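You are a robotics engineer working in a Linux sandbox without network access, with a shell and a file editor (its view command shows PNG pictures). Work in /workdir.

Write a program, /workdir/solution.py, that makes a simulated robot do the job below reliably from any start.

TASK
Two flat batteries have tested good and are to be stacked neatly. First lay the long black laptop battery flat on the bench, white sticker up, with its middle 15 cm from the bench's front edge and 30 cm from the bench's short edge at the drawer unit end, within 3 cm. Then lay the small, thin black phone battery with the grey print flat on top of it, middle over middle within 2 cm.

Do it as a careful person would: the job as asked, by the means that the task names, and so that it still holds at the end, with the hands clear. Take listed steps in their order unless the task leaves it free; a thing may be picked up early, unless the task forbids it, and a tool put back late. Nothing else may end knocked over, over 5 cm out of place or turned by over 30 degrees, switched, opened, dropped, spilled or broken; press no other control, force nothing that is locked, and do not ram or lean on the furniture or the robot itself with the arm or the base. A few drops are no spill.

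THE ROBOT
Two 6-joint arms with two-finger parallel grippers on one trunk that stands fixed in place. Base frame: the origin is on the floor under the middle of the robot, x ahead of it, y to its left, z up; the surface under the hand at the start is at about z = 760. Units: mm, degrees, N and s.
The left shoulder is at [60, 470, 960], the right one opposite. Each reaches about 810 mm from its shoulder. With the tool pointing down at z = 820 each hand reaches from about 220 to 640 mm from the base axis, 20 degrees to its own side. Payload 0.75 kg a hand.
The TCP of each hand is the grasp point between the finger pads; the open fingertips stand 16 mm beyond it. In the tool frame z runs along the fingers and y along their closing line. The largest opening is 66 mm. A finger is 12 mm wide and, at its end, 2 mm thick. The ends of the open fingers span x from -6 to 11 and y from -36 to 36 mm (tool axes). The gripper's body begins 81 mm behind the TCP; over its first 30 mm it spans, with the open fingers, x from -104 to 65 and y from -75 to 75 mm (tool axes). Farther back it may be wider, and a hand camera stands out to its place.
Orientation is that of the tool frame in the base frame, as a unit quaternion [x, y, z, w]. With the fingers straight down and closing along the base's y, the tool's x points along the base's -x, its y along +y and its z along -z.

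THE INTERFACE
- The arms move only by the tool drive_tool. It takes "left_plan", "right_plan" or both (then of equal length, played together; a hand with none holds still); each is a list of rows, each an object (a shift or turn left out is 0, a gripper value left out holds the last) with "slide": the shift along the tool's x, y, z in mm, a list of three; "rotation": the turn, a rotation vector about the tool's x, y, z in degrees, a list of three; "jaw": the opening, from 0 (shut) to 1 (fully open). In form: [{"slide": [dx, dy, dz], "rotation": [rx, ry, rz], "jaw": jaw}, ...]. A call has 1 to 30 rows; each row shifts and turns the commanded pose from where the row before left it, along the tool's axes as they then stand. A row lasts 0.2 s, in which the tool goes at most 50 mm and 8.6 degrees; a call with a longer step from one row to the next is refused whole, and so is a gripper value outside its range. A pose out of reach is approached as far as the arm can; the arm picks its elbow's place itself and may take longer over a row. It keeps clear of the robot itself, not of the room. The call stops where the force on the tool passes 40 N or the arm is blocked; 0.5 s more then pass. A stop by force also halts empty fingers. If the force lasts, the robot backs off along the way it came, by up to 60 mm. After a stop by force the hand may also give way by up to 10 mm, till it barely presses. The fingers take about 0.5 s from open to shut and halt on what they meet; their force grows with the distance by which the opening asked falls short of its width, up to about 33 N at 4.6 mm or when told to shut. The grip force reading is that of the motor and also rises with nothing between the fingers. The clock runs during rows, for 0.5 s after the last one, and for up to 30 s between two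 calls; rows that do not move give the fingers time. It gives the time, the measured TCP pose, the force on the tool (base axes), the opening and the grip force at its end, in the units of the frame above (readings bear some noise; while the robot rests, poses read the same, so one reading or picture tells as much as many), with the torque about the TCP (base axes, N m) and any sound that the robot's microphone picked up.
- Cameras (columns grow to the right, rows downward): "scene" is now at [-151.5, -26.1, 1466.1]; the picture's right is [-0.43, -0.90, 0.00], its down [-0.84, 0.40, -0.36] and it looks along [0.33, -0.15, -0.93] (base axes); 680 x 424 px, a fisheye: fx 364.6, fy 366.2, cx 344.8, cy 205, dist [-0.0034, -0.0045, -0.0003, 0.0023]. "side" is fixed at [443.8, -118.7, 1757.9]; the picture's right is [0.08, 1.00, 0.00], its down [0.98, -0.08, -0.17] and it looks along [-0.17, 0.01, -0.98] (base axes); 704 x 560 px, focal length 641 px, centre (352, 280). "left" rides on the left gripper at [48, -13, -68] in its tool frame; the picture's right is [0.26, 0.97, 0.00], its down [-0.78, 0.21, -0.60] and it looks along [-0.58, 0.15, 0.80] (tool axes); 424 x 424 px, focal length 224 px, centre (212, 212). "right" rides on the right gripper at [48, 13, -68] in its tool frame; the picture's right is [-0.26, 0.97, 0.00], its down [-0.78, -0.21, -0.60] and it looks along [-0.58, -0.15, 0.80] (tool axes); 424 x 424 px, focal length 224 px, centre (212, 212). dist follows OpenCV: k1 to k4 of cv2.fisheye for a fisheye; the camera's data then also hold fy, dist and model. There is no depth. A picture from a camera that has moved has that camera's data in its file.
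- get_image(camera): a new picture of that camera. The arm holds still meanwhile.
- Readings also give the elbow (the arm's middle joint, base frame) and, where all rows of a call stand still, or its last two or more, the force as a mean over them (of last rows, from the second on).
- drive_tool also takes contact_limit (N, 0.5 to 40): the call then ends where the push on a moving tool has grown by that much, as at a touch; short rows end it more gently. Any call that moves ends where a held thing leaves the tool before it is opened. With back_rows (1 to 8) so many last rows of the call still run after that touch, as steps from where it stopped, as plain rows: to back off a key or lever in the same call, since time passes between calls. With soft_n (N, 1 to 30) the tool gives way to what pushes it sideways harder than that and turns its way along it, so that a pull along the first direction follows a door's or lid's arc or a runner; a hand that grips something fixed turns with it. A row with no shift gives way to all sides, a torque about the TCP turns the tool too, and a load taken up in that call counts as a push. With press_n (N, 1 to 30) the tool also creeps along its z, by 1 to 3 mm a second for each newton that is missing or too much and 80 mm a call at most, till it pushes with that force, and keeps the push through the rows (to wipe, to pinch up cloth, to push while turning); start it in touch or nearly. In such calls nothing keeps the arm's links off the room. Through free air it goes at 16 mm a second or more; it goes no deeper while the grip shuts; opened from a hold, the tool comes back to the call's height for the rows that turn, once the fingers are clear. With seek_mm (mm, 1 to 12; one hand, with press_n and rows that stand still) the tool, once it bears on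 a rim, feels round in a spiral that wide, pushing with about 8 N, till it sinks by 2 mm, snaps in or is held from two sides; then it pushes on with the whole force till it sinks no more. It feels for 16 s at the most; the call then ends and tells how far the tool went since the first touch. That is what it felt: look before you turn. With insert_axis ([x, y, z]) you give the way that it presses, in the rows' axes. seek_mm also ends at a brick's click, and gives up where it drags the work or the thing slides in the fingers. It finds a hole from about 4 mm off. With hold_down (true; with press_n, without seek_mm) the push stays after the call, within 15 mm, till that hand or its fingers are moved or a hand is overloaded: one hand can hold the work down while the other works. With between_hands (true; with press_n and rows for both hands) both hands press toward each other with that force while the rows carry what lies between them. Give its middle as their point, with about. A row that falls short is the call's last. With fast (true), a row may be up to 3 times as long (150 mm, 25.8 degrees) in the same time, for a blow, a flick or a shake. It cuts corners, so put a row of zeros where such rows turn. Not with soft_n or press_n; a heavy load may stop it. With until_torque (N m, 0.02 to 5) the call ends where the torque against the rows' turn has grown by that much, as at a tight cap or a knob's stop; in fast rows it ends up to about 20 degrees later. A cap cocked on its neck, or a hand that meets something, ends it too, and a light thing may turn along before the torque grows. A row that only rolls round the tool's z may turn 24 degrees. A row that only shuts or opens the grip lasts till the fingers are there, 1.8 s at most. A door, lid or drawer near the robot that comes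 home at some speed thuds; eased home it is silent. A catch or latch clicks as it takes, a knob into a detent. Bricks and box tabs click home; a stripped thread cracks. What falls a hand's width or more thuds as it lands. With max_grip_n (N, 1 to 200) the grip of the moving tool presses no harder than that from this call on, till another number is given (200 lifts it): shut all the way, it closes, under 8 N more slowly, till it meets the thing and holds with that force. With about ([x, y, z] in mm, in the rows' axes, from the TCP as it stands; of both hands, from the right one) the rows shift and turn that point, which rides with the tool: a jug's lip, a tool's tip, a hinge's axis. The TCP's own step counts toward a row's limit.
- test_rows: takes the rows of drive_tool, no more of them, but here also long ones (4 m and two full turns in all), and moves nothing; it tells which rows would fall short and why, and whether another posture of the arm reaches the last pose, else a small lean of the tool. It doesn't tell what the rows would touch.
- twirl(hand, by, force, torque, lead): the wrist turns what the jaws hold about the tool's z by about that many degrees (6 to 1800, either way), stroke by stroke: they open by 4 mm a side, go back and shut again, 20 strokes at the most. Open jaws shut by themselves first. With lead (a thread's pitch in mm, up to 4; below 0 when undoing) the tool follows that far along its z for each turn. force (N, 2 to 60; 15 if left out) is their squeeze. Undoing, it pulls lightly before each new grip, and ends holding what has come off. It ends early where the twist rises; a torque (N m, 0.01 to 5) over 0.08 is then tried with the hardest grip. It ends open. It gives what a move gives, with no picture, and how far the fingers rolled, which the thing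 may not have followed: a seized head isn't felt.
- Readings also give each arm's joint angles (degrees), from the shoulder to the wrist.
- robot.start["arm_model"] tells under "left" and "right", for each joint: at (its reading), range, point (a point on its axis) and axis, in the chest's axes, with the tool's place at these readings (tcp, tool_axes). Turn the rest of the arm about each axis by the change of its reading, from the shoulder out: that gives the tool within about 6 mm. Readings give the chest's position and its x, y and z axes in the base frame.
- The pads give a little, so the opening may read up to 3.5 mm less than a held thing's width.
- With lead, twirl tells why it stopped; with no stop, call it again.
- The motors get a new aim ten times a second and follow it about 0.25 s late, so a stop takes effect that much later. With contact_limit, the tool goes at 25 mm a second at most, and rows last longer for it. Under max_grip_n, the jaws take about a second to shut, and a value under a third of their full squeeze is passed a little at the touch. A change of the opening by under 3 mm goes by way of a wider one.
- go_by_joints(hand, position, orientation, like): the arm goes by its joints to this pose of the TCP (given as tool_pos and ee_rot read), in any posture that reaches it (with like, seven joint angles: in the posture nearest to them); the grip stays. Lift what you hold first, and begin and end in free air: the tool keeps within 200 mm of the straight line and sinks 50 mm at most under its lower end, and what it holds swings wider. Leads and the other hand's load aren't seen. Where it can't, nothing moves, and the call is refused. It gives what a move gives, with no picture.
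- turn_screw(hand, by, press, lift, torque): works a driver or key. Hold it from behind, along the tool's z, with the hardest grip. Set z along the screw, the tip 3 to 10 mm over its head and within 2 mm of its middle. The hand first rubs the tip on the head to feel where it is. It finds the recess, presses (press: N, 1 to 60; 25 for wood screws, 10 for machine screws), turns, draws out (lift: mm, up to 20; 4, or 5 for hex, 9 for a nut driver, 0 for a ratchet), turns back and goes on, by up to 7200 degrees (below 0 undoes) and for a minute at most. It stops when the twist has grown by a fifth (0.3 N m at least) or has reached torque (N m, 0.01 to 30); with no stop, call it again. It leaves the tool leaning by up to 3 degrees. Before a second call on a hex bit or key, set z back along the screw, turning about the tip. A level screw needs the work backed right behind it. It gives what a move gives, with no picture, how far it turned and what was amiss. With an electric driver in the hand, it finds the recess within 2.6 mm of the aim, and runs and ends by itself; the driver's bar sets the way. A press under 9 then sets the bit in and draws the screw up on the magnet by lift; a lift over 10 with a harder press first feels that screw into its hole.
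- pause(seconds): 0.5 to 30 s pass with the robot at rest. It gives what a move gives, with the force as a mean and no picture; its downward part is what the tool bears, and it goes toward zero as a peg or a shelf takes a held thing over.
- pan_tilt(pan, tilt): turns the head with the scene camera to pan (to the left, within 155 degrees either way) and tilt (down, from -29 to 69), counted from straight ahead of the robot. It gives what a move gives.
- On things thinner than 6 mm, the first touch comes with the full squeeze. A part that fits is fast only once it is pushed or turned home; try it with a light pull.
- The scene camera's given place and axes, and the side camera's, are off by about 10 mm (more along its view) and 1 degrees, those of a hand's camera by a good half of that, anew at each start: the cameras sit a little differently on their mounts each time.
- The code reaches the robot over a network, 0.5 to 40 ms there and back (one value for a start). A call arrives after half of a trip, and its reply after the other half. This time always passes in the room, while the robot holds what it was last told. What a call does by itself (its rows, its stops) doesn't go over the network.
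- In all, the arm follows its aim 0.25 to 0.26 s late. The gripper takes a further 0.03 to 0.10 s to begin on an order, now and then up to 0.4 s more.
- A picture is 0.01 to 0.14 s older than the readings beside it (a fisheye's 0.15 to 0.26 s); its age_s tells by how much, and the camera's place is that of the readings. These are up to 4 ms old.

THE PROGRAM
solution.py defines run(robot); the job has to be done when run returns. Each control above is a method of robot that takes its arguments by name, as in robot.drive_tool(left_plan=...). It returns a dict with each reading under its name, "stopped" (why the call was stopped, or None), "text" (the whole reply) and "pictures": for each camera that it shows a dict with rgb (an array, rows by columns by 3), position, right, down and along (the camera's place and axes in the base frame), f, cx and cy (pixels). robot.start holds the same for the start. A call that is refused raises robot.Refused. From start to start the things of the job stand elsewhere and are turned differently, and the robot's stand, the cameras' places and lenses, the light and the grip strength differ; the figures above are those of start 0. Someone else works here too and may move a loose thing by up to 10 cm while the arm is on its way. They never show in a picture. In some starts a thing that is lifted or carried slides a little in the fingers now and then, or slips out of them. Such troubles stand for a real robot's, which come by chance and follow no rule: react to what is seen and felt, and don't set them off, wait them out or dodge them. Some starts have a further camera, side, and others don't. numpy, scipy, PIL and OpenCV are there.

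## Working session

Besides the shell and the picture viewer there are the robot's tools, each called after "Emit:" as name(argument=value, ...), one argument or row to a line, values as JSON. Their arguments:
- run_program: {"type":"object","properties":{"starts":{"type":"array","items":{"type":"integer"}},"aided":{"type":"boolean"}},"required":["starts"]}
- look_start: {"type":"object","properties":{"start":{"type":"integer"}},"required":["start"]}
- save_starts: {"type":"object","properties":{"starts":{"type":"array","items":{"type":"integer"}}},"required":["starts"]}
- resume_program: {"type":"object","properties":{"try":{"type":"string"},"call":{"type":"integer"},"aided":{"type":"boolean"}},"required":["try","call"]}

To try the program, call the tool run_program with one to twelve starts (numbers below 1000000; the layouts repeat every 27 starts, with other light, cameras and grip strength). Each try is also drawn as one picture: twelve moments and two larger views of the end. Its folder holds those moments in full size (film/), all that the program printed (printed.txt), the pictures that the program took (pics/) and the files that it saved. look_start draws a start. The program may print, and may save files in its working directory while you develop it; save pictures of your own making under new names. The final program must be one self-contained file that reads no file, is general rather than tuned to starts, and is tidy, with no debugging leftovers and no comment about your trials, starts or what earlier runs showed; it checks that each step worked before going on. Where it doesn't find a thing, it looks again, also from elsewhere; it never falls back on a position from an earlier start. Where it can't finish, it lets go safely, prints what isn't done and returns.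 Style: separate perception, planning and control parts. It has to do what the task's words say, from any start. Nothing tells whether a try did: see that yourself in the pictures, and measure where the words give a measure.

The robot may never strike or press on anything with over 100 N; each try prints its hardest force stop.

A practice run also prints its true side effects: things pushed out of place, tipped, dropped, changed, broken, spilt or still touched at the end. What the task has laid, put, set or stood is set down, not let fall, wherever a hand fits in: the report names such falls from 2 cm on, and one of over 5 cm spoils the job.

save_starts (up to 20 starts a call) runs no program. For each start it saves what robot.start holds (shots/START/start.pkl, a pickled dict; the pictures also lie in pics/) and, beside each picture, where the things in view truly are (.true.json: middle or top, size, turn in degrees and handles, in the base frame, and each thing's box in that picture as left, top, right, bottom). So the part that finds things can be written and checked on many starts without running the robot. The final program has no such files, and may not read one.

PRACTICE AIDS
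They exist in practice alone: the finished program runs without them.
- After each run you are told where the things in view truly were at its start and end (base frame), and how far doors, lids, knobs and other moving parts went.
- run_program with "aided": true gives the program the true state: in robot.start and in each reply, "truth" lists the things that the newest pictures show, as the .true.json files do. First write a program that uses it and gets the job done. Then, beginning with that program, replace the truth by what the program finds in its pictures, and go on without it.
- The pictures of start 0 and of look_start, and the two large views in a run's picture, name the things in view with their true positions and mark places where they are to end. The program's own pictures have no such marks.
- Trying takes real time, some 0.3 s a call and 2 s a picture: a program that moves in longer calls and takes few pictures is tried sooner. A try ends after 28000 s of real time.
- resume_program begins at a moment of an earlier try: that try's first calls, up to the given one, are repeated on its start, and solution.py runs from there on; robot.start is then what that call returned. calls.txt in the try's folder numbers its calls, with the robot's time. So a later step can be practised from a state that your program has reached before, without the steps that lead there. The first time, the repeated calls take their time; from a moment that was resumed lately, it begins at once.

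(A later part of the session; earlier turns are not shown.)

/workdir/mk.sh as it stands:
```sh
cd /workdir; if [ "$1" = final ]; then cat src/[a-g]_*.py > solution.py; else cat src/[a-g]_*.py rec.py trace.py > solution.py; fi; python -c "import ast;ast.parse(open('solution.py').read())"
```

Emit:
run_program(
  starts=[1000,1001,1002,1003,1004,1005,1006,1007,1008,1009,1010,1011],
  aided=false,
)

```text
start 1000: the program ran to its end; ended at 255 s after 172 calls; force stops 0; side effects: none; picture: runs/017_start1000/film.png
truly, at the start (base frame, mm): laptop battery middle [488.0, -207.0, 768.0], turned -90.0 degrees; bench end top [400.0, -140.0, 760.0], turned -90.0 degrees; phone battery middle [294.0, 62.0, 762.0], turned -171.0 degrees; first network plug middle [417.0, 80.0, 765.0], turned -90.0 degrees; second network plug middle [417.0, 40.0, 765.0], turned -90.0 degrees; blue memory bundle middle [506.0, 162.0, 785.0], turned -114.0 degrees; print key middle [617.0, -390.0, 831.0], slid to -0.0 (shut 0.0, open 2.0); blue patch lead middle [477.0, 23.0, 763.0]; green memory bundle middle [520.0, 185.0, 770.0], turned -126.0 degrees; clear memory tray middle [522.0, 183.0, 768.0], turned -126.0 degrees; cable test key middle [562.0, 156.0, 785.0], slid to -0.0 (shut 0.0, open 2.0); red test lead middle [587.0, 104.0, 788.0]; computer mouse middle [499.0, 272.0, 774.0], turned -102.0 degrees; label printer middle [655.0, -362.0, 802.0], turned -90.0 degrees; meter dial middle [604.0, 38.0, 800.0], turned to -60.0 degrees (shut -60.0, open 60.0); mouse main button middle [492.0, 301.0, 779.0], slid to -0.0 (shut 0.0, open 1.0)
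truly, at the end (base frame, mm): laptop battery middle [356.0, -116.0, 768.0], turned -92.0 degrees; bench end top [400.0, -140.0, 760.0], turned -90.0 degrees; phone battery middle [353.0, -116.0, 778.0], turned -92.0 degrees; monitor panel middle [746.0, 407.0, 950.0], turned to -0.0 degrees (shut 0.0, open 15.0); ashtray collar middle [670.0, 439.0, 847.0], turned -102.0 degrees
truly, parts that move: print key slides from 0 (shut) to 2 (open) mm: -0 at the start, -0 to -0 on the way, -0 at the end; cable test key slides from 0 (shut) to 2 (open) mm: -0 at the start, -0 to -0 on the way, -0 at the end; meter dial turns from -60 (shut) to 60 (open) degrees: -60 at the start, -60 to -60 on the way, -60 at the end; mouse main button slides from 0 (shut) to 1 (open) mm: -0 at the start, -0 to -0 on the way, -0 at the end; computer power button slides from 0 (shut) to 2 (open) mm: -0 at the start, -0 to -0 on the way, -0 at the end; monitor panel turns from 0 (shut) to 15 (open) degrees: -0 at the start, -0 to -0 on the way, -0 at the end
Setback: the laptop battery was not where it had been seen.
Done: the laptop battery lies 152 mm from the front edge and 302 mm from the short edge, with the phone battery 2 mm off its middle.

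start 1001: the program ran to its end; ended at 220 s after 140 calls; force stops 0; side effects: none; picture: runs/017_start1001/film.png
truly, at the start (base frame, mm): laptop battery middle [520.0, -159.0, 768.0], turned -90.0 degrees; bench end top [450.0, -90.0, 760.0], turned -90.0 degrees; phone battery middle [355.0, 133.0, 762.0], turned -107.0 degrees; first network plug middle [467.0, 130.0, 765.0], turned -90.0 degrees; second network plug middle [467.0, 90.0, 765.0], turned -90.0 degrees; blue patch lead middle [527.0, 73.0, 763.0]; blue memory bundle middle [556.0, 211.0, 785.0], turned -114.0 degrees; green memory bundle middle [570.0, 235.0, 770.0], turned -126.0 degrees; clear memory tray middle [573.0, 233.0, 768.0], turned -126.0 degrees; cable test key middle [612.0, 206.0, 785.0], slid to -0.0 (shut 0.0, open 2.0); computer mouse middle [549.0, 322.0, 774.0], turned -102.0 degrees; red test lead middle [638.0, 154.0, 788.0]; mouse main button middle [542.0, 351.0, 779.0], slid to -0.0 (shut 0.0, open 1.0); meter dial middle [654.0, 88.0, 800.0], turned to -60.0 degrees (shut -60.0, open 60.0); black banana plug middle [646.0, 43.0, 795.0], turned -166.0 degrees; mouse menu button middle [567.0, 346.0, 779.0], slid to -0.0 (shut 0.0, open 1.0)
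truly, at the end (base frame, mm): laptop battery middle [405.0, -66.0, 768.0], turned -87.0 degrees; bench end top [450.0, -90.0, 760.0], turned -90.0 degrees; phone battery middle [404.0, -65.0, 778.0], turned -86.0 degrees; monitor panel middle [797.0, 457.0, 950.0], turned to -0.0 degrees (shut 0.0, open 15.0)
truly, parts that move: cable test key slides from 0 (shut) to 2 (open) mm: -0 at the start, -0 to -0 on the way, -0 at the end; mouse main button slides from 0 (shut) to 1 (open) mm: -0 at the start, -0 to -0 on the way, -0 at the end; meter dial turns from -60 (shut) to 60 (open) degrees: -60 at the start, -60 to -60 on the way, -60 at the end; mouse menu button slides from 0 (shut) to 1 (open) mm: -0 at the start, -0 to -0 on the way, -0 at the end; monitor panel turns from 0 (shut) to 15 (open) degrees: -0 at the start, -0 to -0 on the way, -0 at the end; print key slides from 0 (shut) to 2 (open) mm: -0 at the start, -0 to -0 on the way, -0 at the end; computer power button slides from 0 (shut) to 2 (open) mm: -0 at the start, -0 to -0 on the way, -0 at the end; top drawer slides from 0 (shut) to 400 (open) mm: 0 at the start, 0 to 0 on the way, 0 at the end
Setback: the laptop battery was not where it had been seen.
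Done: the laptop battery lies 152 mm from the front edge and 300 mm from the short edge, with the phone battery 3 mm off its middle.

start 1002: the program ran to its end; ended at 319 s after 182 calls; force stops 0; side effects: none; picture: runs/017_start1002/film.png
truly, at the start (base frame, mm): laptop battery middle [461.0, -79.0, 768.0], turned -90.0 degrees; bench end top [400.0, -40.0, 760.0], turned -90.0 degrees; phone battery middle [312.0, 189.0, 762.0], turned -46.0 degrees; blue memory bundle middle [506.0, 261.0, 785.0], turned -114.0 degrees; first network plug middle [417.0, 180.0, 765.0], turned -90.0 degrees; second network plug latch middle [409.0, 140.0, 770.0], slid to -0.0 (shut 0.0, open 1.0); second network plug middle [417.0, 140.0, 765.0], turned -90.0 degrees; green memory bundle middle [520.0, 285.0, 770.0], turned -126.0 degrees; clear memory tray middle [523.0, 283.0, 768.0], turned -126.0 degrees; cable test key middle [562.0, 256.0, 785.0], slid to -0.0 (shut 0.0, open 2.0); computer mouse middle [499.0, 372.0, 774.0], turned -102.0 degrees; blue patch lead middle [477.0, 123.0, 763.0]; mouse main button middle [492.0, 401.0, 779.0], slid to -0.0 (shut 0.0, open 1.0); red test lead middle [588.0, 204.0, 788.0]; cable tester middle [586.0, 263.0, 772.0], turned -136.0 degrees; meter dial middle [604.0, 138.0, 800.0], turned to -60.0 degrees (shut -60.0, open 60.0)
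truly, at the end (base frame, mm): laptop battery middle [355.0, -16.0, 768.0], turned -88.0 degrees; bench end top [400.0, -40.0, 760.0], turned -90.0 degrees; phone battery middle [355.0, -19.0, 778.0], turned -88.0 degrees; monitor panel middle [747.0, 507.0, 950.0], turned to -0.0 degrees (shut 0.0, open 15.0)
truly, parts that move: second network plug latch slides from 0 (shut) to 1 (open) mm: -0 at the start, -0 to -0 on the way, -0 at the end; cable test key slides from 0 (shut) to 2 (open) mm: -0 at the start, -0 to -0 on the way, -0 at the end; mouse main button slides from 0 (shut) to 1 (open) mm: -0 at the start, -0 to -0 on the way, -0 at the end; meter dial turns from -60 (shut) to 60 (open) degrees: -60 at the start, -60 to -60 on the way, -60 at the end; print key slides from 0 (shut) to 2 (open) mm: -0 at the start, -0 to -0 on the way, -0 at the end; computer power button slides from 0 (shut) to 2 (open) mm: -0 at the start, -0 to -0 on the way, -0 at the end; monitor panel turns from 0 (shut) to 15 (open) degrees: -0 at the start, -0 to -0 on the way, -0 at the end; mouse menu button slides from 0 (shut) to 1 (open) mm: -0 at the start, -0 to -0 on the way, -0 at the end
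Setback: the laptop battery was not where it had been seen.
Done: the laptop battery lies 152 mm from the front edge and 302 mm from the short edge, with the phone battery 2 mm off its middle.

start 1003: the program ran to its end; ended at 190 s after 125 calls; force stops 0; side effects: none; picture: runs/017_start1003/film.png
truly, at the start (base frame, mm): laptop battery middle [557.0, -171.0, 768.0], turned -135.0 degrees; bench end top [537.0, -99.0, 760.0], turned -135.0 degrees; phone battery middle [629.0, 99.0, 762.0], turned 76.0 degrees; print key middle [514.0, -429.0, 831.0], slid to -0.0 (shut 0.0, open 2.0)
truly, at the end (base frame, mm): laptop battery middle [515.0, -50.0, 768.0], turned -135.0 degrees; bench end top [537.0, -99.0, 760.0], turned -135.0 degrees; phone battery middle [517.0, -56.0, 778.0], turned 47.0 degrees; print key middle [514.0, -429.0, 831.0], slid to -0.0 (shut 0.0, open 2.0)
truly, parts that move: print key slides from 0 (shut) to 2 (open) mm: -0 at the start, -0 to -0 on the way, -0 at the end; computer power button slides from 0 (shut) to 2 (open) mm: -0 at the start, -0 to -0 on the way, -0 at the end; meter dial turns from -60 (shut) to 60 (open) degrees: -60 at the start, -60 to -60 on the way, -60 at the end; top drawer slides from 0 (shut) to 400 (open) mm: 0 at the start, 0 to 0 on the way, 0 at the end; cable test key slides from 0 (shut) to 2 (open) mm: -0 at the start, -0 to -0 on the way, -0 at the end; second network plug latch slides from 0 (shut) to 1 (open) mm: -0 at the start, -0 to -0 on the way, -0 at the end; first network plug latch slides from 0 (shut) to 1 (open) mm: -0 at the start, -0 to -0 on the way, -0 at the end
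Done: the laptop battery lies 148 mm from the front edge and 295 mm from the short edge, with the phone battery 6 mm off its middle.

start 1004: the program ran to its end; ended at 349 s after 242 calls; force stops 1, the hardest at 40 N; side effects: none; picture: runs/017_start1004/film.png
truly, at the start (base frame, mm): laptop battery middle [500.0, -203.0, 768.0], turned -90.0 degrees; bench end top [400.0, -140.0, 760.0], turned -90.0 degrees; phone battery middle [316.0, 91.0, 762.0], turned -119.0 degrees; print key middle [617.0, -390.0, 831.0], slid to -0.0 (shut 0.0, open 2.0); first network plug middle [417.0, 80.0, 765.0], turned -90.0 degrees; second network plug middle [417.0, 40.0, 765.0], turned -90.0 degrees; red test probe middle [569.0, -115.0, 765.0], turned -93.0 degrees; black test probe middle [595.0, -120.0, 765.0], turned -93.0 degrees; blue memory bundle middle [506.0, 162.0, 785.0], turned -114.0 degrees; label printer middle [655.0, -362.0, 802.0], turned -90.0 degrees; blue patch lead middle [477.0, 23.0, 763.0]; green memory bundle middle [520.0, 185.0, 770.0], turned -126.0 degrees; black test lead middle [625.0, -62.0, 774.0]; clear memory tray middle [522.0, 183.0, 768.0], turned -126.0 degrees; cable test key middle [562.0, 156.0, 785.0], slid to -0.0 (shut 0.0, open 2.0); black banana plug middle [596.0, -7.0, 795.0], turned -166.0 degrees
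truly, at the end (base frame, mm): laptop battery middle [355.0, -116.0, 768.0], turned -91.0 degrees; bench end top [400.0, -140.0, 760.0], turned -90.0 degrees; phone battery middle [354.0, -115.0, 778.0], turned -91.0 degrees; monitor panel middle [746.0, 407.0, 950.0], turned to -0.0 degrees (shut 0.0, open 15.0)
truly, parts that move: print key slides from 0 (shut) to 2 (open) mm: -0 at the start, -0 to -0 on the way, -0 at the end; cable test key slides from 0 (shut) to 2 (open) mm: -0 at the start, -0 to -0 on the way, -0 at the end; computer power button slides from 0 (shut) to 2 (open) mm: -0 at the start, -0 to -0 on the way, -0 at the end; meter dial turns from -60 (shut) to 60 (open) degrees: -60 at the start, -60 to -60 on the way, -60 at the end; monitor panel turns from 0 (shut) to 15 (open) degrees: -0 at the start, -0 to -0 on the way, -0 at the end; mouse main button slides from 0 (shut) to 1 (open) mm: -0 at the start, -0 to -0 on the way, -0 at the end; mouse wheel turns from 0 (shut) to 360 (open) degrees: 0 at the start, 0 to 0 on the way, 0 at the end; first network plug latch slides from 0 (shut) to 1 (open) mm: -0 at the start, -0 to -0 on the way, -0 at the end
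Setback: the laptop battery was not where it had been seen.
Setback: the laptop battery slipped out of the fingers.
Setback: the laptop battery slipped out of the fingers.
Setback: the phone battery slipped out of the fingers.
Done: the laptop battery lies 152 mm from the front edge and 300 mm from the short edge, with the phone battery 2 mm off its middle.

start 1005: the program ran to its end; ended at 221 s after 142 calls; force stops 0; side effects: none; picture: runs/017_start1005/film.png
truly, at the start (base frame, mm): laptop battery middle [478.0, -204.0, 768.0], turned -90.0 degrees; bench end top [400.0, -140.0, 760.0], turned -90.0 degrees; phone battery middle [294.0, 72.0, 762.0], turned 113.0 degrees; second network plug middle [417.0, 40.0, 765.0], turned -90.0 degrees; first network plug middle [417.0, 80.0, 765.0], turned -90.0 degrees; print key middle [617.0, -390.0, 831.0], slid to -0.0 (shut 0.0, open 2.0); blue patch lead middle [477.0, 23.0, 763.0]; blue memory bundle middle [506.0, 162.0, 785.0], turned -114.0 degrees; label printer middle [655.0, -362.0, 802.0], turned -90.0 degrees; meter dial middle [604.0, 38.0, 800.0], turned to -60.0 degrees (shut -60.0, open 60.0); green memory bundle middle [520.0, 185.0, 770.0], turned -126.0 degrees; cable test key middle [562.0, 156.0, 785.0], slid to -0.0 (shut 0.0, open 2.0); red test probe middle [569.0, -115.0, 765.0], turned -93.0 degrees; red test lead middle [587.0, 104.0, 788.0]; clear memory tray middle [522.0, 183.0, 768.0], turned -126.0 degrees; multimeter middle [602.0, 44.0, 778.0], turned -166.0 degrees
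truly, at the end (base frame, mm): laptop battery middle [350.0, -118.0, 768.0], turned -87.0 degrees; bench end top [400.0, -140.0, 760.0], turned -90.0 degrees; phone battery middle [352.0, -119.0, 778.0], turned 94.0 degrees; monitor panel middle [746.0, 407.0, 950.0], turned to -0.0 degrees (shut 0.0, open 15.0); print key middle [617.0, -390.0, 831.0], slid to -0.0 (shut 0.0, open 2.0)
truly, parts that move: print key slides from 0 (shut) to 2 (open) mm: -0 at the start, -0 to -0 on the way, -0 at the end; meter dial turns from -60 (shut) to 60 (open) degrees: -60 at the start, -60 to -60 on the way, -60 at the end; cable test key slides from 0 (shut) to 2 (open) mm: -0 at the start, -0 to -0 on the way, -0 at the end; computer power button slides from 0 (shut) to 2 (open) mm: -0 at the start, -0 to -0 on the way, -0 at the end; monitor panel turns from 0 (shut) to 15 (open) degrees: -0 at the start, -0 to -0 on the way, -0 at the end; mouse main button slides from 0 (shut) to 1 (open) mm: -0 at the start, -0 to -0 on the way, -0 at the end; first network plug latch slides from 0 (shut) to 1 (open) mm: -0 at the start, -0 to -0 on the way, -0 at the end; second network plug latch slides from 0 (shut) to 1 (open) mm: -0 at the start, -0 to -0 on the way, -0 at the end
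Setback: the laptop battery was not where it had been seen.
Done: the laptop battery lies 152 mm from the front edge and 300 mm from the short edge, with the phone battery 2 mm off its middle.

start 1006: the program ran to its end; ended at 202 s after 124 calls; force stops 0; side effects: none; picture: runs/017_start1006/film.png
truly, at the start (base frame, mm): laptop battery middle [566.0, -184.0, 768.0], turned -135.0 degrees; bench end top [537.0, -99.0, 760.0], turned -135.0 degrees; phone battery middle [614.0, 123.0, 762.0], turned -30.0 degrees; print key middle [514.0, -429.0, 831.0], slid to -0.0 (shut 0.0, open 2.0); label printer middle [561.0, -436.0, 802.0], turned -135.0 degrees; red test probe middle [675.0, -201.0, 765.0], turned -138.0 degrees; black test probe middle [690.0, -223.0, 765.0], turned -138.0 degrees; computer power button middle [667.0, -434.0, 796.0], slid to -0.0 (shut 0.0, open 2.0)
truly, at the end (base frame, mm): laptop battery middle [517.0, -56.0, 768.0], turned -134.0 degrees; bench end top [537.0, -99.0, 760.0], turned -135.0 degrees; phone battery middle [517.0, -59.0, 778.0], turned -43.0 degrees; print key middle [514.0, -429.0, 831.0], slid to -0.0 (shut 0.0, open 2.0)
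truly, parts that move: print key slides from 0 (shut) to 2 (open) mm: -0 at the start, -0 to -0 on the way, -0 at the end; computer power button slides from 0 (shut) to 2 (open) mm: -0 at the start, -0 to -0 on the way, -0 at the end; meter dial turns from -60 (shut) to 60 (open) degrees: -60 at the start, -60 to -60 on the way, -60 at the end; top drawer slides from 0 (shut) to 400 (open) mm: 0 at the start, 0 to 0 on the way, 0 at the end; cable test key slides from 0 (shut) to 2 (open) mm: -0 at the start, -0 to -0 on the way, -0 at the end; second network plug latch slides from 0 (shut) to 1 (open) mm: -0 at the start, -0 to -0 on the way, -0 at the end; mouse main button slides from 0 (shut) to 1 (open) mm: -0 at the start, -0 to -0 on the way, -0 at the end
Done: the laptop battery lies 153 mm from the front edge and 293 mm from the short edge, with the phone battery 2 mm off its middle.

start 1007: the program ran to its end; ended at 197 s after 130 calls; force stops 0; side effects: none; picture: runs/017_start1007/film.png
truly, at the start (base frame, mm): laptop battery middle [545.0, -194.0, 768.0], turned -135.0 degrees; bench end top [537.0, -99.0, 760.0], turned -135.0 degrees; phone battery middle [632.0, 132.0, 762.0], turned -4.0 degrees; print key middle [514.0, -429.0, 831.0], slid to -0.0 (shut 0.0, open 2.0); label printer middle [561.0, -436.0, 802.0], turned -135.0 degrees; red test probe middle [675.0, -201.0, 765.0], turned -138.0 degrees; black test probe middle [690.0, -223.0, 765.0], turned -138.0 degrees; second network plug middle [677.0, 16.0, 765.0], turned -135.0 degrees; blue patch lead middle [707.0, -38.0, 763.0]; first network plug middle [705.0, 45.0, 765.0], turned -135.0 degrees; black test lead middle [752.0, -203.0, 774.0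]; computer power button middle [667.0, -434.0, 796.0], slid to -0.0 (shut 0.0, open 2.0)
truly, at the end (base frame, mm): laptop battery middle [516.0, -51.0, 768.0], turned -136.0 degrees; bench end top [537.0, -99.0, 760.0], turned -135.0 degrees; phone battery middle [516.0, -55.0, 778.0], turned -45.0 degrees; print key middle [514.0, -429.0, 831.0], slid to -0.0 (shut 0.0, open 2.0)
truly, parts that move: print key slides from 0 (shut) to 2 (open) mm: -0 at the start, -0 to -0 on the way, -0 at the end; computer power button slides from 0 (shut) to 2 (open) mm: -0 at the start, -0 to -0 on the way, -0 at the end; meter dial turns from -60 (shut) to 60 (open) degrees: -60 at the start, -60 to -60 on the way, -60 at the end; top drawer slides from 0 (shut) to 400 (open) mm: 0 at the start, 0 to 0 on the way, 0 at the end; cable test key slides from 0 (shut) to 2 (open) mm: -0 at the start, -0 to -0 on the way, -0 at the end; second network plug latch slides from 0 (shut) to 1 (open) mm: -0 at the start, -0 to -0 on the way, -0 at the end; first network plug latch slides from 0 (shut) to 1 (open) mm: -0 at the start, -0 to -0 on the way, -0 at the end; mouse main button slides from 0 (shut) to 1 (open) mm: -0 at the start, -0 to -0 on the way, -0 at the end
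Done: the laptop battery lies 150 mm from the front edge and 295 mm from the short edge, with the phone battery 3 mm off its middle.

start 1008: the program ran to its end; ended at 201 s after 126 calls; force stops 4, the hardest at 40 N; side effects: none; picture: runs/017_start1008/film.png
truly, at the start (base frame, mm): laptop battery middle [573.0, -201.0, 768.0], turned -135.0 degrees; bench end top [537.0, -99.0, 760.0], turned -135.0 degrees; phone battery middle [639.0, 112.0, 762.0], turned 166.0 degrees; print key middle [514.0, -429.0, 831.0], slid to -0.0 (shut 0.0, open 2.0); second network plug middle [677.0, 16.0, 765.0], turned -135.0 degrees; label printer middle [561.0, -436.0, 802.0], turned -135.0 degrees; first network plug middle [705.0, 45.0, 765.0], turned -135.0 degrees; red test probe middle [675.0, -201.0, 765.0], turned -138.0 degrees; blue patch lead middle [707.0, -38.0, 763.0]; black test probe middle [690.0, -223.0, 765.0], turned -138.0 degrees
truly, at the end (base frame, mm): laptop battery middle [509.0, -50.0, 768.0], turned -140.0 degrees; bench end top [537.0, -99.0, 760.0], turned -135.0 degrees; phone battery middle [509.0, -53.0, 778.0], turned 131.0 degrees; print key middle [514.0, -429.0, 831.0], slid to -0.0 (shut 0.0, open 2.0)
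truly, parts that move: print key slides from 0 (shut) to 2 (open) mm: -0 at the start, -0 to -0 on the way, -0 at the end; computer power button slides from 0 (shut) to 2 (open) mm: -0 at the start, -0 to -0 on the way, -0 at the end; meter dial turns from -60 (shut) to 60 (open) degrees: -60 at the start, -60 to -60 on the way, -60 at the end; top drawer slides from 0 (shut) to 400 (open) mm: 0 at the start, 0 to 0 on the way, 0 at the end; cable test key slides from 0 (shut) to 2 (open) mm: -0 at the start, -0 to -0 on the way, -0 at the end; second network plug latch slides from 0 (shut) to 1 (open) mm: -0 at the start, -0 to -0 on the way, -0 at the end; mouse main button slides from 0 (shut) to 1 (open) mm: -0 at the start, -0 to -0 on the way, -0 at the end; first network plug latch slides from 0 (shut) to 1 (open) mm: -0 at the start, -0 to -0 on the way, -0 at the end
Done: the laptop battery lies 145 mm from the front edge and 292 mm from the short edge, with the phone battery 3 mm off its middle.

start 1009: the program ran to its end; ended at 236 s after 152 calls; force stops 0; side effects: none; picture: runs/017_start1009/film.png
truly, at the start (base frame, mm): laptop battery middle [482.0, -198.0, 768.0], turned -90.0 degrees; bench end top [400.0, -140.0, 760.0], turned -90.0 degrees; phone battery middle [320.0, 55.0, 762.0], turned -11.0 degrees; second network plug middle [417.0, 40.0, 765.0], turned -90.0 degrees; print key middle [617.0, -390.0, 831.0], slid to -0.0 (shut 0.0, open 2.0); first network plug middle [417.0, 80.0, 765.0], turned -90.0 degrees; red test probe middle [569.0, -115.0, 765.0], turned -93.0 degrees; blue patch lead middle [477.0, 23.0, 763.0]; black test probe middle [595.0, -120.0, 765.0], turned -93.0 degrees; label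 printer middle [655.0, -362.0, 802.0], turned -90.0 degrees; blue memory bundle middle [506.0, 162.0, 785.0], turned -114.0 degrees; black test lead middle [625.0, -62.0, 774.0]; green memory bundle middle [520.0, 185.0, 770.0], turned -126.0 degrees; clear memory tray middle [522.0, 183.0, 768.0], turned -126.0 degrees; cable test key middle [562.0, 156.0, 785.0], slid to -0.0 (shut 0.0, open 2.0); meter dial middle [604.0, 38.0, 800.0], turned to -60.0 degrees (shut -60.0, open 60.0)
truly, at the end (base frame, mm): laptop battery middle [356.0, -123.0, 768.0], turned -90.0 degrees; bench end top [400.0, -140.0, 760.0], turned -90.0 degrees; phone battery middle [358.0, -125.0, 778.0], turned -89.0 degrees; monitor panel middle [746.0, 407.0, 950.0], turned to -0.0 degrees (shut 0.0, open 15.0); print key middle [617.0, -390.0, 831.0], slid to -0.0 (shut 0.0, open 2.0)
truly, parts that move: print key slides from 0 (shut) to 2 (open) mm: -0 at the start, -0 to -0 on the way, -0 at the end; cable test key slides from 0 (shut) to 2 (open) mm: -0 at the start, -0 to -0 on the way, -0 at the end; meter dial turns from -60 (shut) to 60 (open) degrees: -60 at the start, -60 to -60 on the way, -60 at the end; monitor panel turns from 0 (shut) to 15 (open) degrees: -0 at the start, -0 to -0 on the way, -0 at the end; computer power button slides from 0 (shut) to 2 (open) mm: -0 at the start, -0 to -0 on the way, -0 at the end; mouse main button slides from 0 (shut) to 1 (open) mm: -0 at the start, -0 to -0 on the way, -0 at the end; first network plug latch slides from 0 (shut) to 1 (open) mm: -0 at the start, -0 to -0 on the way, -0 at the end; mouse menu button slides from 0 (shut) to 1 (open) mm: -0 at the start, -0 to -0 on the way, -0 at the end
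Setback: the phone battery was not where it had been seen.
Done: the laptop battery lies 155 mm from the front edge and 295 mm from the short edge, with the phone battery 2 mm off its middle.

start 1010: the program ran to its end; ended at 340 s after 200 calls; force stops 0; side effects: none; picture: runs/017_start1010/film.png
truly, at the start (base frame, mm): laptop battery middle [485.0, -108.0, 768.0], turned -90.0 degrees; bench end top [400.0, -40.0, 760.0], turned -90.0 degrees; phone battery middle [289.0, 189.0, 762.0], turned 100.0 degrees; second network plug middle [417.0, 140.0, 765.0], turned -90.0 degrees; first network plug middle [417.0, 180.0, 765.0], turned -90.0 degrees; blue patch lead middle [477.0, 123.0, 763.0]; blue memory bundle middle [506.0, 261.0, 785.0], turned -114.0 degrees; green memory bundle middle [520.0, 285.0, 770.0], turned -126.0 degrees; cable test key middle [562.0, 256.0, 785.0], slid to -0.0 (shut 0.0, open 2.0); red test lead middle [588.0, 204.0, 788.0]; meter dial middle [604.0, 138.0, 800.0], turned to -60.0 degrees (shut -60.0, open 60.0); black banana plug middle [596.0, 93.0, 795.0], turned -166.0 degrees; clear memory tray middle [523.0, 283.0, 768.0], turned -126.0 degrees; multimeter middle [602.0, 144.0, 778.0], turned -166.0 degrees; cable tester middle [586.0, 263.0, 772.0], turned -136.0 degrees; red banana plug middle [631.0, 102.0, 795.0], turned -166.0 degrees
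truly, at the end (base frame, mm): laptop battery middle [349.0, -13.0, 768.0], turned -90.0 degrees; bench end top [400.0, -40.0, 760.0], turned -90.0 degrees; phone battery middle [350.0, -16.0, 778.0], turned 92.0 degrees; monitor panel middle [747.0, 507.0, 950.0], turned to -0.0 degrees (shut 0.0, open 15.0)
truly, parts that move: cable test key slides from 0 (shut) to 2 (open) mm: -0 at the start, -0 to -0 on the way, -0 at the end; meter dial turns from -60 (shut) to 60 (open) degrees: -60 at the start, -60 to -60 on the way, -60 at the end; print key slides from 0 (shut) to 2 (open) mm: -0 at the start, -0 to -0 on the way, -0 at the end; monitor panel turns from 0 (shut) to 15 (open) degrees: -0 at the start, -0 to -0 on the way, -0 at the end; computer power button slides from 0 (shut) to 2 (open) mm: -0 at the start, -0 to -0 on the way, -0 at the end; mouse main button slides from 0 (shut) to 1 (open) mm: -0 at the start, -0 to -0 on the way, -0 at the end; first network plug latch slides from 0 (shut) to 1 (open) mm: -0 at the start, -0 to -0 on the way, -0 at the end; mouse menu button slides from 0 (shut) to 1 (open) mm: -0 at the start, -0 to -0 on the way, -0 at the end
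Setback: the phone battery was not where it had been seen.
Setback: the phone battery slipped out of the fingers.
Done: the laptop battery lies 152 mm from the front edge and 310 mm from the short edge, with the phone battery 1 mm off its middle.

start 1011: the program ran to its end; ended at 235 s after 141 calls; force stops 0; side effects: none; picture: runs/017_start1011/film.png
truly, at the start (base frame, mm): laptop battery middle [477.0, -106.0, 768.0], turned -90.0 degrees; bench end top [400.0, -40.0, 760.0], turned -90.0 degrees; phone battery middle [283.0, 178.0, 762.0], turned 38.0 degrees; first network plug middle [417.0, 180.0, 765.0], turned -90.0 degrees; second network plug middle [417.0, 140.0, 765.0], turned -90.0 degrees; blue memory bundle middle [506.0, 261.0, 785.0], turned -114.0 degrees; blue patch lead middle [477.0, 123.0, 763.0]; green memory bundle middle [520.0, 285.0, 770.0], turned -126.0 degrees; cable test key middle [562.0, 256.0, 785.0], slid to -0.0 (shut 0.0, open 2.0); clear memory tray middle [523.0, 283.0, 768.0], turned -126.0 degrees; red test lead middle [588.0, 204.0, 788.0]; computer mouse middle [499.0, 372.0, 774.0], turned -102.0 degrees; meter dial middle [604.0, 138.0, 800.0], turned to -60.0 degrees (shut -60.0, open 60.0); mouse main button middle [492.0, 401.0, 779.0], slid to -0.0 (shut 0.0, open 1.0); cable tester middle [586.0, 263.0, 772.0], turned -136.0 degrees; mouse menu button middle [517.0, 396.0, 779.0], slid to -0.0 (shut 0.0, open 1.0)
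truly, at the end (base frame, mm): laptop battery middle [352.0, -16.0, 768.0], turned -92.0 degrees; bench end top [400.0, -40.0, 760.0], turned -90.0 degrees; phone battery middle [353.0, -20.0, 778.0], turned 89.0 degrees; monitor panel middle [747.0, 507.0, 950.0], turned to -0.0 degrees (shut 0.0, open 15.0)
truly, parts that move: cable test key slides from 0 (shut) to 2 (open) mm: -0 at the start, -0 to -0 on the way, -0 at the end; meter dial turns from -60 (shut) to 60 (open) degrees: -60 at the start, -60 to -60 on the way, -60 at the end; mouse main button slides from 0 (shut) to 1 (open) mm: -0 at the start, -0 to -0 on the way, -0 at the end; mouse menu button slides from 0 (shut) to 1 (open) mm: -0 at the start, -0 to -0 on the way, -0 at the end; monitor panel turns from 0 (shut) to 15 (open) degrees: -0 at the start, -0 to -0 on the way, -0 at the end; print key slides from 0 (shut) to 2 (open) mm: -0 at the start, -0 to -0 on the way, -0 at the end; computer power button slides from 0 (shut) to 2 (open) mm: -0 at the start, -0 to -0 on the way, -0 at the end
Setback: the laptop battery was not where it had been seen.
Done: the laptop battery lies 150 mm from the front edge and 302 mm from the short edge, with the phone battery 3 mm off its middle.
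```

```bash
cd /workdir && ls runs/017_start1008 && grep -n -i "stop" runs/017_start1008/calls.txt | cut -c1-400 | head -20; echo ----; grep -n -i "stop" runs/017_start1004/calls.txt | cut -c1-400 | head; echo; head -20 runs/017_start1008/calls.txt | cut -c1-250
```

```text
calls.txt
film
film.png
pics
printed.txt
solution.py
----

1 3.7 s drive_tool
2 4.8 s drive_tool
3 4.9 s get_image
4 6.0 s drive_tool
5 6.0 s get_image
6 9.7 s drive_tool
7 10.8 s drive_tool
8 10.8 s get_image
9 11.9 s drive_tool
10 12.0 s get_image
11 13.7 s pan_tilt
12 14.7 s pause
13 14.7 s get_image
14 22.5 s drive_tool
15 22.5 s get_image
16 24.0 s drive_tool
17 24.1 s get_image
18 25.2 s drive_tool
19 25.2 s get_image
20 26.7 s drive_tool
```

View /workdir/runs/017_start1008/film.png

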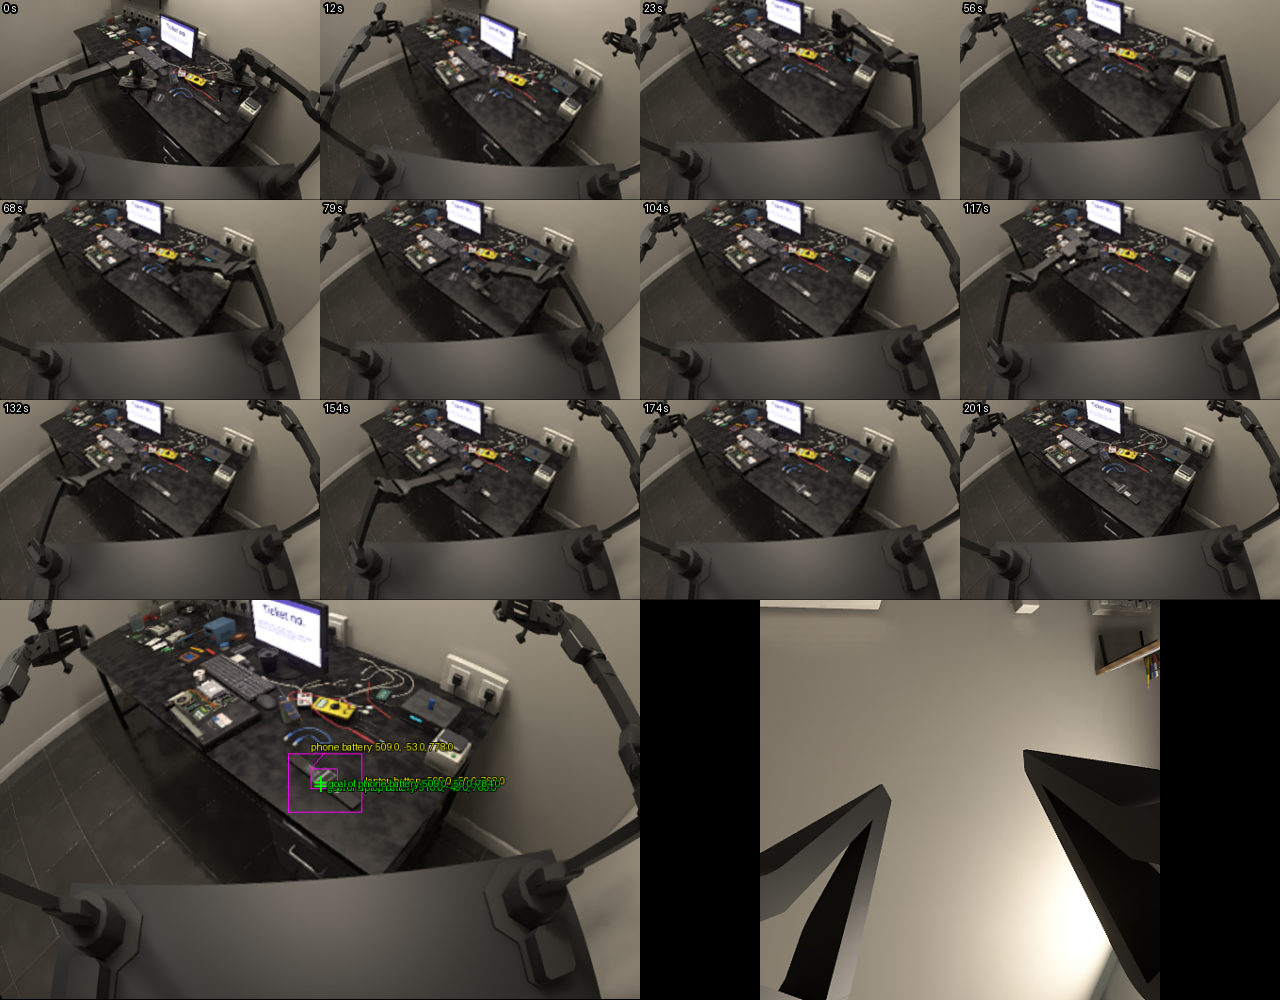

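```bash
cd /workdir && cat rec.py trace.py | head -120; cat show.sh; sh mk.sh
```

```text
import pickle, time
np.set_printoptions(precision=1, suppress=True, linewidth=200)
OUT = open('out.txt', 'w')
def P(*a): print(*a, file=OUT, flush=True)
class Rec:
    def __init__(s, r): s.r = r; s.start = r.start; s.Refused = r.Refused; s.log = []
    def __getattr__(s, n):
        def f(**k):
            a = getattr(s.r, n)(**k); s.log.append((n, k, a))
            if a.get('stopped') or (n == 'drive_tool' and not a['text'].startswith('clock')): P('!!', a['stopped'], '|', a['text'].split('clock')[0])
            return a
        return f

def fmt(v):
    if isinstance(v, Pose): return f"({v.p} y{v.yaw:.1f} t{v.tilt:.1f})"
    if isinstance(v, Battery): return v.name[:6]
    if isinstance(v, Sighting): return f"{fmt(v.pose)} s{v.score:.2f}"
    if isinstance(v, dict): return '{' + ', '.join(f'{fmt(k)}: {fmt(x)}' for k, x in v.items()) + '}'
    if isinstance(v, (tuple, list)): return '[' + ', '.join(map(fmt, v)) + ']'
    if isinstance(v, Rotation): return str(v.as_rotvec(True))
    if isinstance(v, float): return f'{v:.2f}'
    return str(v)
REC = None
def truth(name):
    for n, k, a in REC.log[::-1]:
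        for t in a.get('truth', []) if n == 'get_image' else []:
            if t['name'] == name: return f"T{t['centre']} y{t['yaw']:.0f} t{t.get('tilt')}"
        if n == 'get_image': return ''
def hook(owner, name, show):
    f = owner[name] if isinstance(owner, dict) else getattr(owner, name)
    def g(*a, **k):
        t = time.time(); r = f(*a, **k); s = show(r, *a, **k)
        if s: P(f'#{len(REC.log)} {name}', s, f'[{time.time()-t:.0f}s]' if time.time() - t > 4 else '')
        return r
    owner.__setitem__(name, g) if isinstance(owner, dict) else setattr(owner, name, g)
def rel(h, b):
    a = h.arm; p = h.poses[b]; hd = attitude_angles(a.pose.r); d = turn(-hd[0]).apply(a.pose.p - p.p)
    return f'tip-top {d} hand {hd - [p.yaw, 0, 0]} skew {fmt(a.skew)}'
G = globals()
hook(G, 'calibrate_mount', lambda r, *a: f'{r[0].p} {r[1]:.2f}')
hook(G, 'measure_scene', lambda r, *a: fmt(r) + (f' uv {r[0].inv().apply(r[1][LAPTOP].p)}' if r[0] else '') + f' {truth(LAPTOP.name)} {truth(PHONE.name)}')
def dump_survey(r, V, tips, guesses):
    T = {}
    for x in [REC.start] + [a for n, k, a in REC.log]: T.update({t['name']: t for t in x.get('truth', [])})
    pickle.dump(dict(views=[dict(rgb=v.rgb.astype(np.uint8), free=v.free, p=v.pose.p, q=v.pose.r.as_quat(), focal=v.focal, centre=v.centre) for v in V], tips=tips, truth=T,
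                     guesses={b.name: (g.p, g.yaw) for b, g in guesses.items()}), open(f'surv_{len(REC.log):03d}.pkl', 'wb'))
    if r[0] and 'bench end' in T and LAPTOP.name in T:
        yaw = T['bench end']['yaw'] + 90; C = Pose(np.array(T['bench end']['top']) + turn(yaw).apply([-200, -280, 0]), turn(yaw))
        return f"uverr {(r[0].inv().apply(r[1][LAPTOP].p) - C.inv().apply(T[LAPTOP.name]['centre']))[:2]}"
hook(G, 'measure_scene', dump_survey)
hook(G, 'choose_grip', lambda r, m, b, p, pl, *a: f'{r} spare {m[r.side].spare_reach(r.hand(b, p[b])):.0f} {m[r.side].spare_reach(r.hand(b, r.laid(pl))):.0f} place {fmt(pl)}')
hook(Handling, 'observe', lambda r, h, b: f'{fmt(b)} {fmt(r)} s{LAST[0]:.2f} {rel(h, b)} {truth(b.name)}')
hook(Handling, 'look_at_load', lambda r, h: f'load {h.load.p} {attitude_angles(h.load.inv().r)} s{LAST[0]:.2f} at {fmt(h.arm.pose * h.load)} {truth(h.battery.name)}')
LAST = [0]
hook(G, 'track_print', lambda r, *a, **k: LAST.__setitem__(0, r.score if r else 0))
hook(Arm, 'move', lambda r, a, g, *s: f'   {a.side[0]} at {a.pose.p} err {a.pose.p - g.p} F {a.reading[a.side + "_force"]} w {a.opening}' if a.pose.p[2] < 850 else '')
hook(Arm, 'set_jaws', lambda r, a, o: f'{a.side[0]} {o} -> {a.opening} at {a.pose.p}' if a.pose.p[2] < 900 else '')
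hook(Arm, 'lower_until_touch', lambda r, a, g, o: f'err {a.pose.p - g.p}')
def run(robot):
    global REC, print
    import builtins, traceback
    REC = Rec(robot)
    def print(*a, **k):
        builtins.print(*a, **k)
        if not k: builtins.print('>>', *a, file=OUT, flush=True)
    try: Job(REC).run()
    except Exception: P(traceback.format_exc()); raise
    finally:
        import gzip; pickle.dump((REC.start, REC.log), gzip.open('rec.pkl.gz', 'wb', compresslevel=1))
grep -v " move " runs/$1/out.txt | cut -c1-${4:-215} | sed -n "${2:-1},${3:-999}p"
```

Emit:
run_program(
  starts=[1008,1004],
  aided=true,
)

```text
start 1008: the program ran to its end; ended at 305 s after 190 calls; force stops 2, the hardest at 40 N; side effects: none; picture: runs/018_start1008/film.png
truly, at the start (base frame, mm): laptop battery middle [573.0, -201.0, 768.0], turned -135.0 degrees; bench end top [537.0, -99.0, 760.0], turned -135.0 degrees; phone battery middle [639.0, 112.0, 762.0], turned 166.0 degrees; print key middle [514.0, -429.0, 831.0], slid to -0.0 (shut 0.0, open 2.0); second network plug middle [677.0, 16.0, 765.0], turned -135.0 degrees; label printer middle [561.0, -436.0, 802.0], turned -135.0 degrees; first network plug middle [705.0, 45.0, 765.0], turned -135.0 degrees; red test probe middle [675.0, -201.0, 765.0], turned -138.0 degrees; blue patch lead middle [707.0, -38.0, 763.0]; black test probe middle [690.0, -223.0, 765.0], turned -138.0 degrees
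truly, at the end (base frame, mm): laptop battery middle [512.0, -44.0, 768.0], turned -143.0 degrees; bench end top [537.0, -99.0, 760.0], turned -135.0 degrees; phone battery middle [511.0, -48.0, 778.0], turned 128.0 degrees; print key middle [514.0, -429.0, 831.0], slid to -0.0 (shut 0.0, open 2.0)
truly, parts that move: print key slides from 0 (shut) to 2 (open) mm: -0 at the start, -0 to -0 on the way, -0 at the end; computer power button slides from 0 (shut) to 2 (open) mm: -0 at the start, -0 to -0 on the way, -0 at the end; meter dial turns from -60 (shut) to 60 (open) degrees: -60 at the start, -60 to -60 on the way, -60 at the end; top drawer slides from 0 (shut) to 400 (open) mm: 0 at the start, 0 to 0 on the way, 0 at the end; cable test key slides from 0 (shut) to 2 (open) mm: -0 at the start, -0 to -0 on the way, -0 at the end; second network plug latch slides from 0 (shut) to 1 (open) mm: -0 at the start, -0 to -0 on the way, -0 at the end; mouse main button slides from 0 (shut) to 1 (open) mm: -0 at the start, -0 to -0 on the way, -0 at the end; first network plug latch slides from 0 (shut) to 1 (open) mm: -0 at the start, -0 to -0 on the way, -0 at the end
Setback: the laptop battery was not where it had been seen.
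Done: the laptop battery lies 143 mm from the front edge and 298 mm from the short edge, with the phone battery 3 mm off its middle.

start 1004: the program ran to its end; ended at 178 s after 120 calls; force stops 0; side effects: none; picture: runs/018_start1004/film.png
truly, at the start (base frame, mm): laptop battery middle [500.0, -203.0, 768.0], turned -90.0 degrees; bench end top [400.0, -140.0, 760.0], turned -90.0 degrees; phone battery middle [316.0, 91.0, 762.0], turned -119.0 degrees; print key middle [617.0, -390.0, 831.0], slid to -0.0 (shut 0.0, open 2.0); first network plug middle [417.0, 80.0, 765.0], turned -90.0 degrees; second network plug middle [417.0, 40.0, 765.0], turned -90.0 degrees; red test probe middle [569.0, -115.0, 765.0], turned -93.0 degrees; black test probe middle [595.0, -120.0, 765.0], turned -93.0 degrees; blue memory bundle middle [506.0, 162.0, 785.0], turned -114.0 degrees; label printer middle [655.0, -362.0, 802.0], turned -90.0 degrees; blue patch lead middle [477.0, 23.0, 763.0]; green memory bundle middle [520.0, 185.0, 770.0], turned -126.0 degrees; black test lead middle [625.0, -62.0, 774.0]; clear memory tray middle [522.0, 183.0, 768.0], turned -126.0 degrees; cable test key middle [562.0, 156.0, 785.0], slid to -0.0 (shut 0.0, open 2.0); black banana plug middle [596.0, -7.0, 795.0], turned -166.0 degrees
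truly, at the end (base frame, mm): laptop battery middle [352.0, -114.0, 768.0], turned -91.0 degrees; bench end top [400.0, -140.0, 760.0], turned -90.0 degrees; phone battery middle [349.0, -115.0, 778.0], turned -91.0 degrees; monitor panel middle [746.0, 407.0, 950.0], turned to -0.0 degrees (shut 0.0, open 15.0)
truly, parts that move: print key slides from 0 (shut) to 2 (open) mm: -0 at the start, -0 to -0 on the way, -0 at the end; cable test key slides from 0 (shut) to 2 (open) mm: -0 at the start, -0 to -0 on the way, -0 at the end; computer power button slides from 0 (shut) to 2 (open) mm: -0 at the start, -0 to -0 on the way, -0 at the end; meter dial turns from -60 (shut) to 60 (open) degrees: -60 at the start, -60 to -60 on the way, -60 at the end; monitor panel turns from 0 (shut) to 15 (open) degrees: -0 at the start, -0 to -0 on the way, -0 at the end; mouse main button slides from 0 (shut) to 1 (open) mm: -0 at the start, -0 to -0 on the way, -0 at the end; mouse wheel turns from 0 (shut) to 360 (open) degrees: 0 at the start, 0 to 0 on the way, 0 at the end; first network plug latch slides from 0 (shut) to 1 (open) mm: -0 at the start, -0 to -0 on the way, -0 at the end
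Done: the laptop battery lies 150 mm from the front edge and 305 mm from the short edge, with the phone battery 2 mm off its middle.
```

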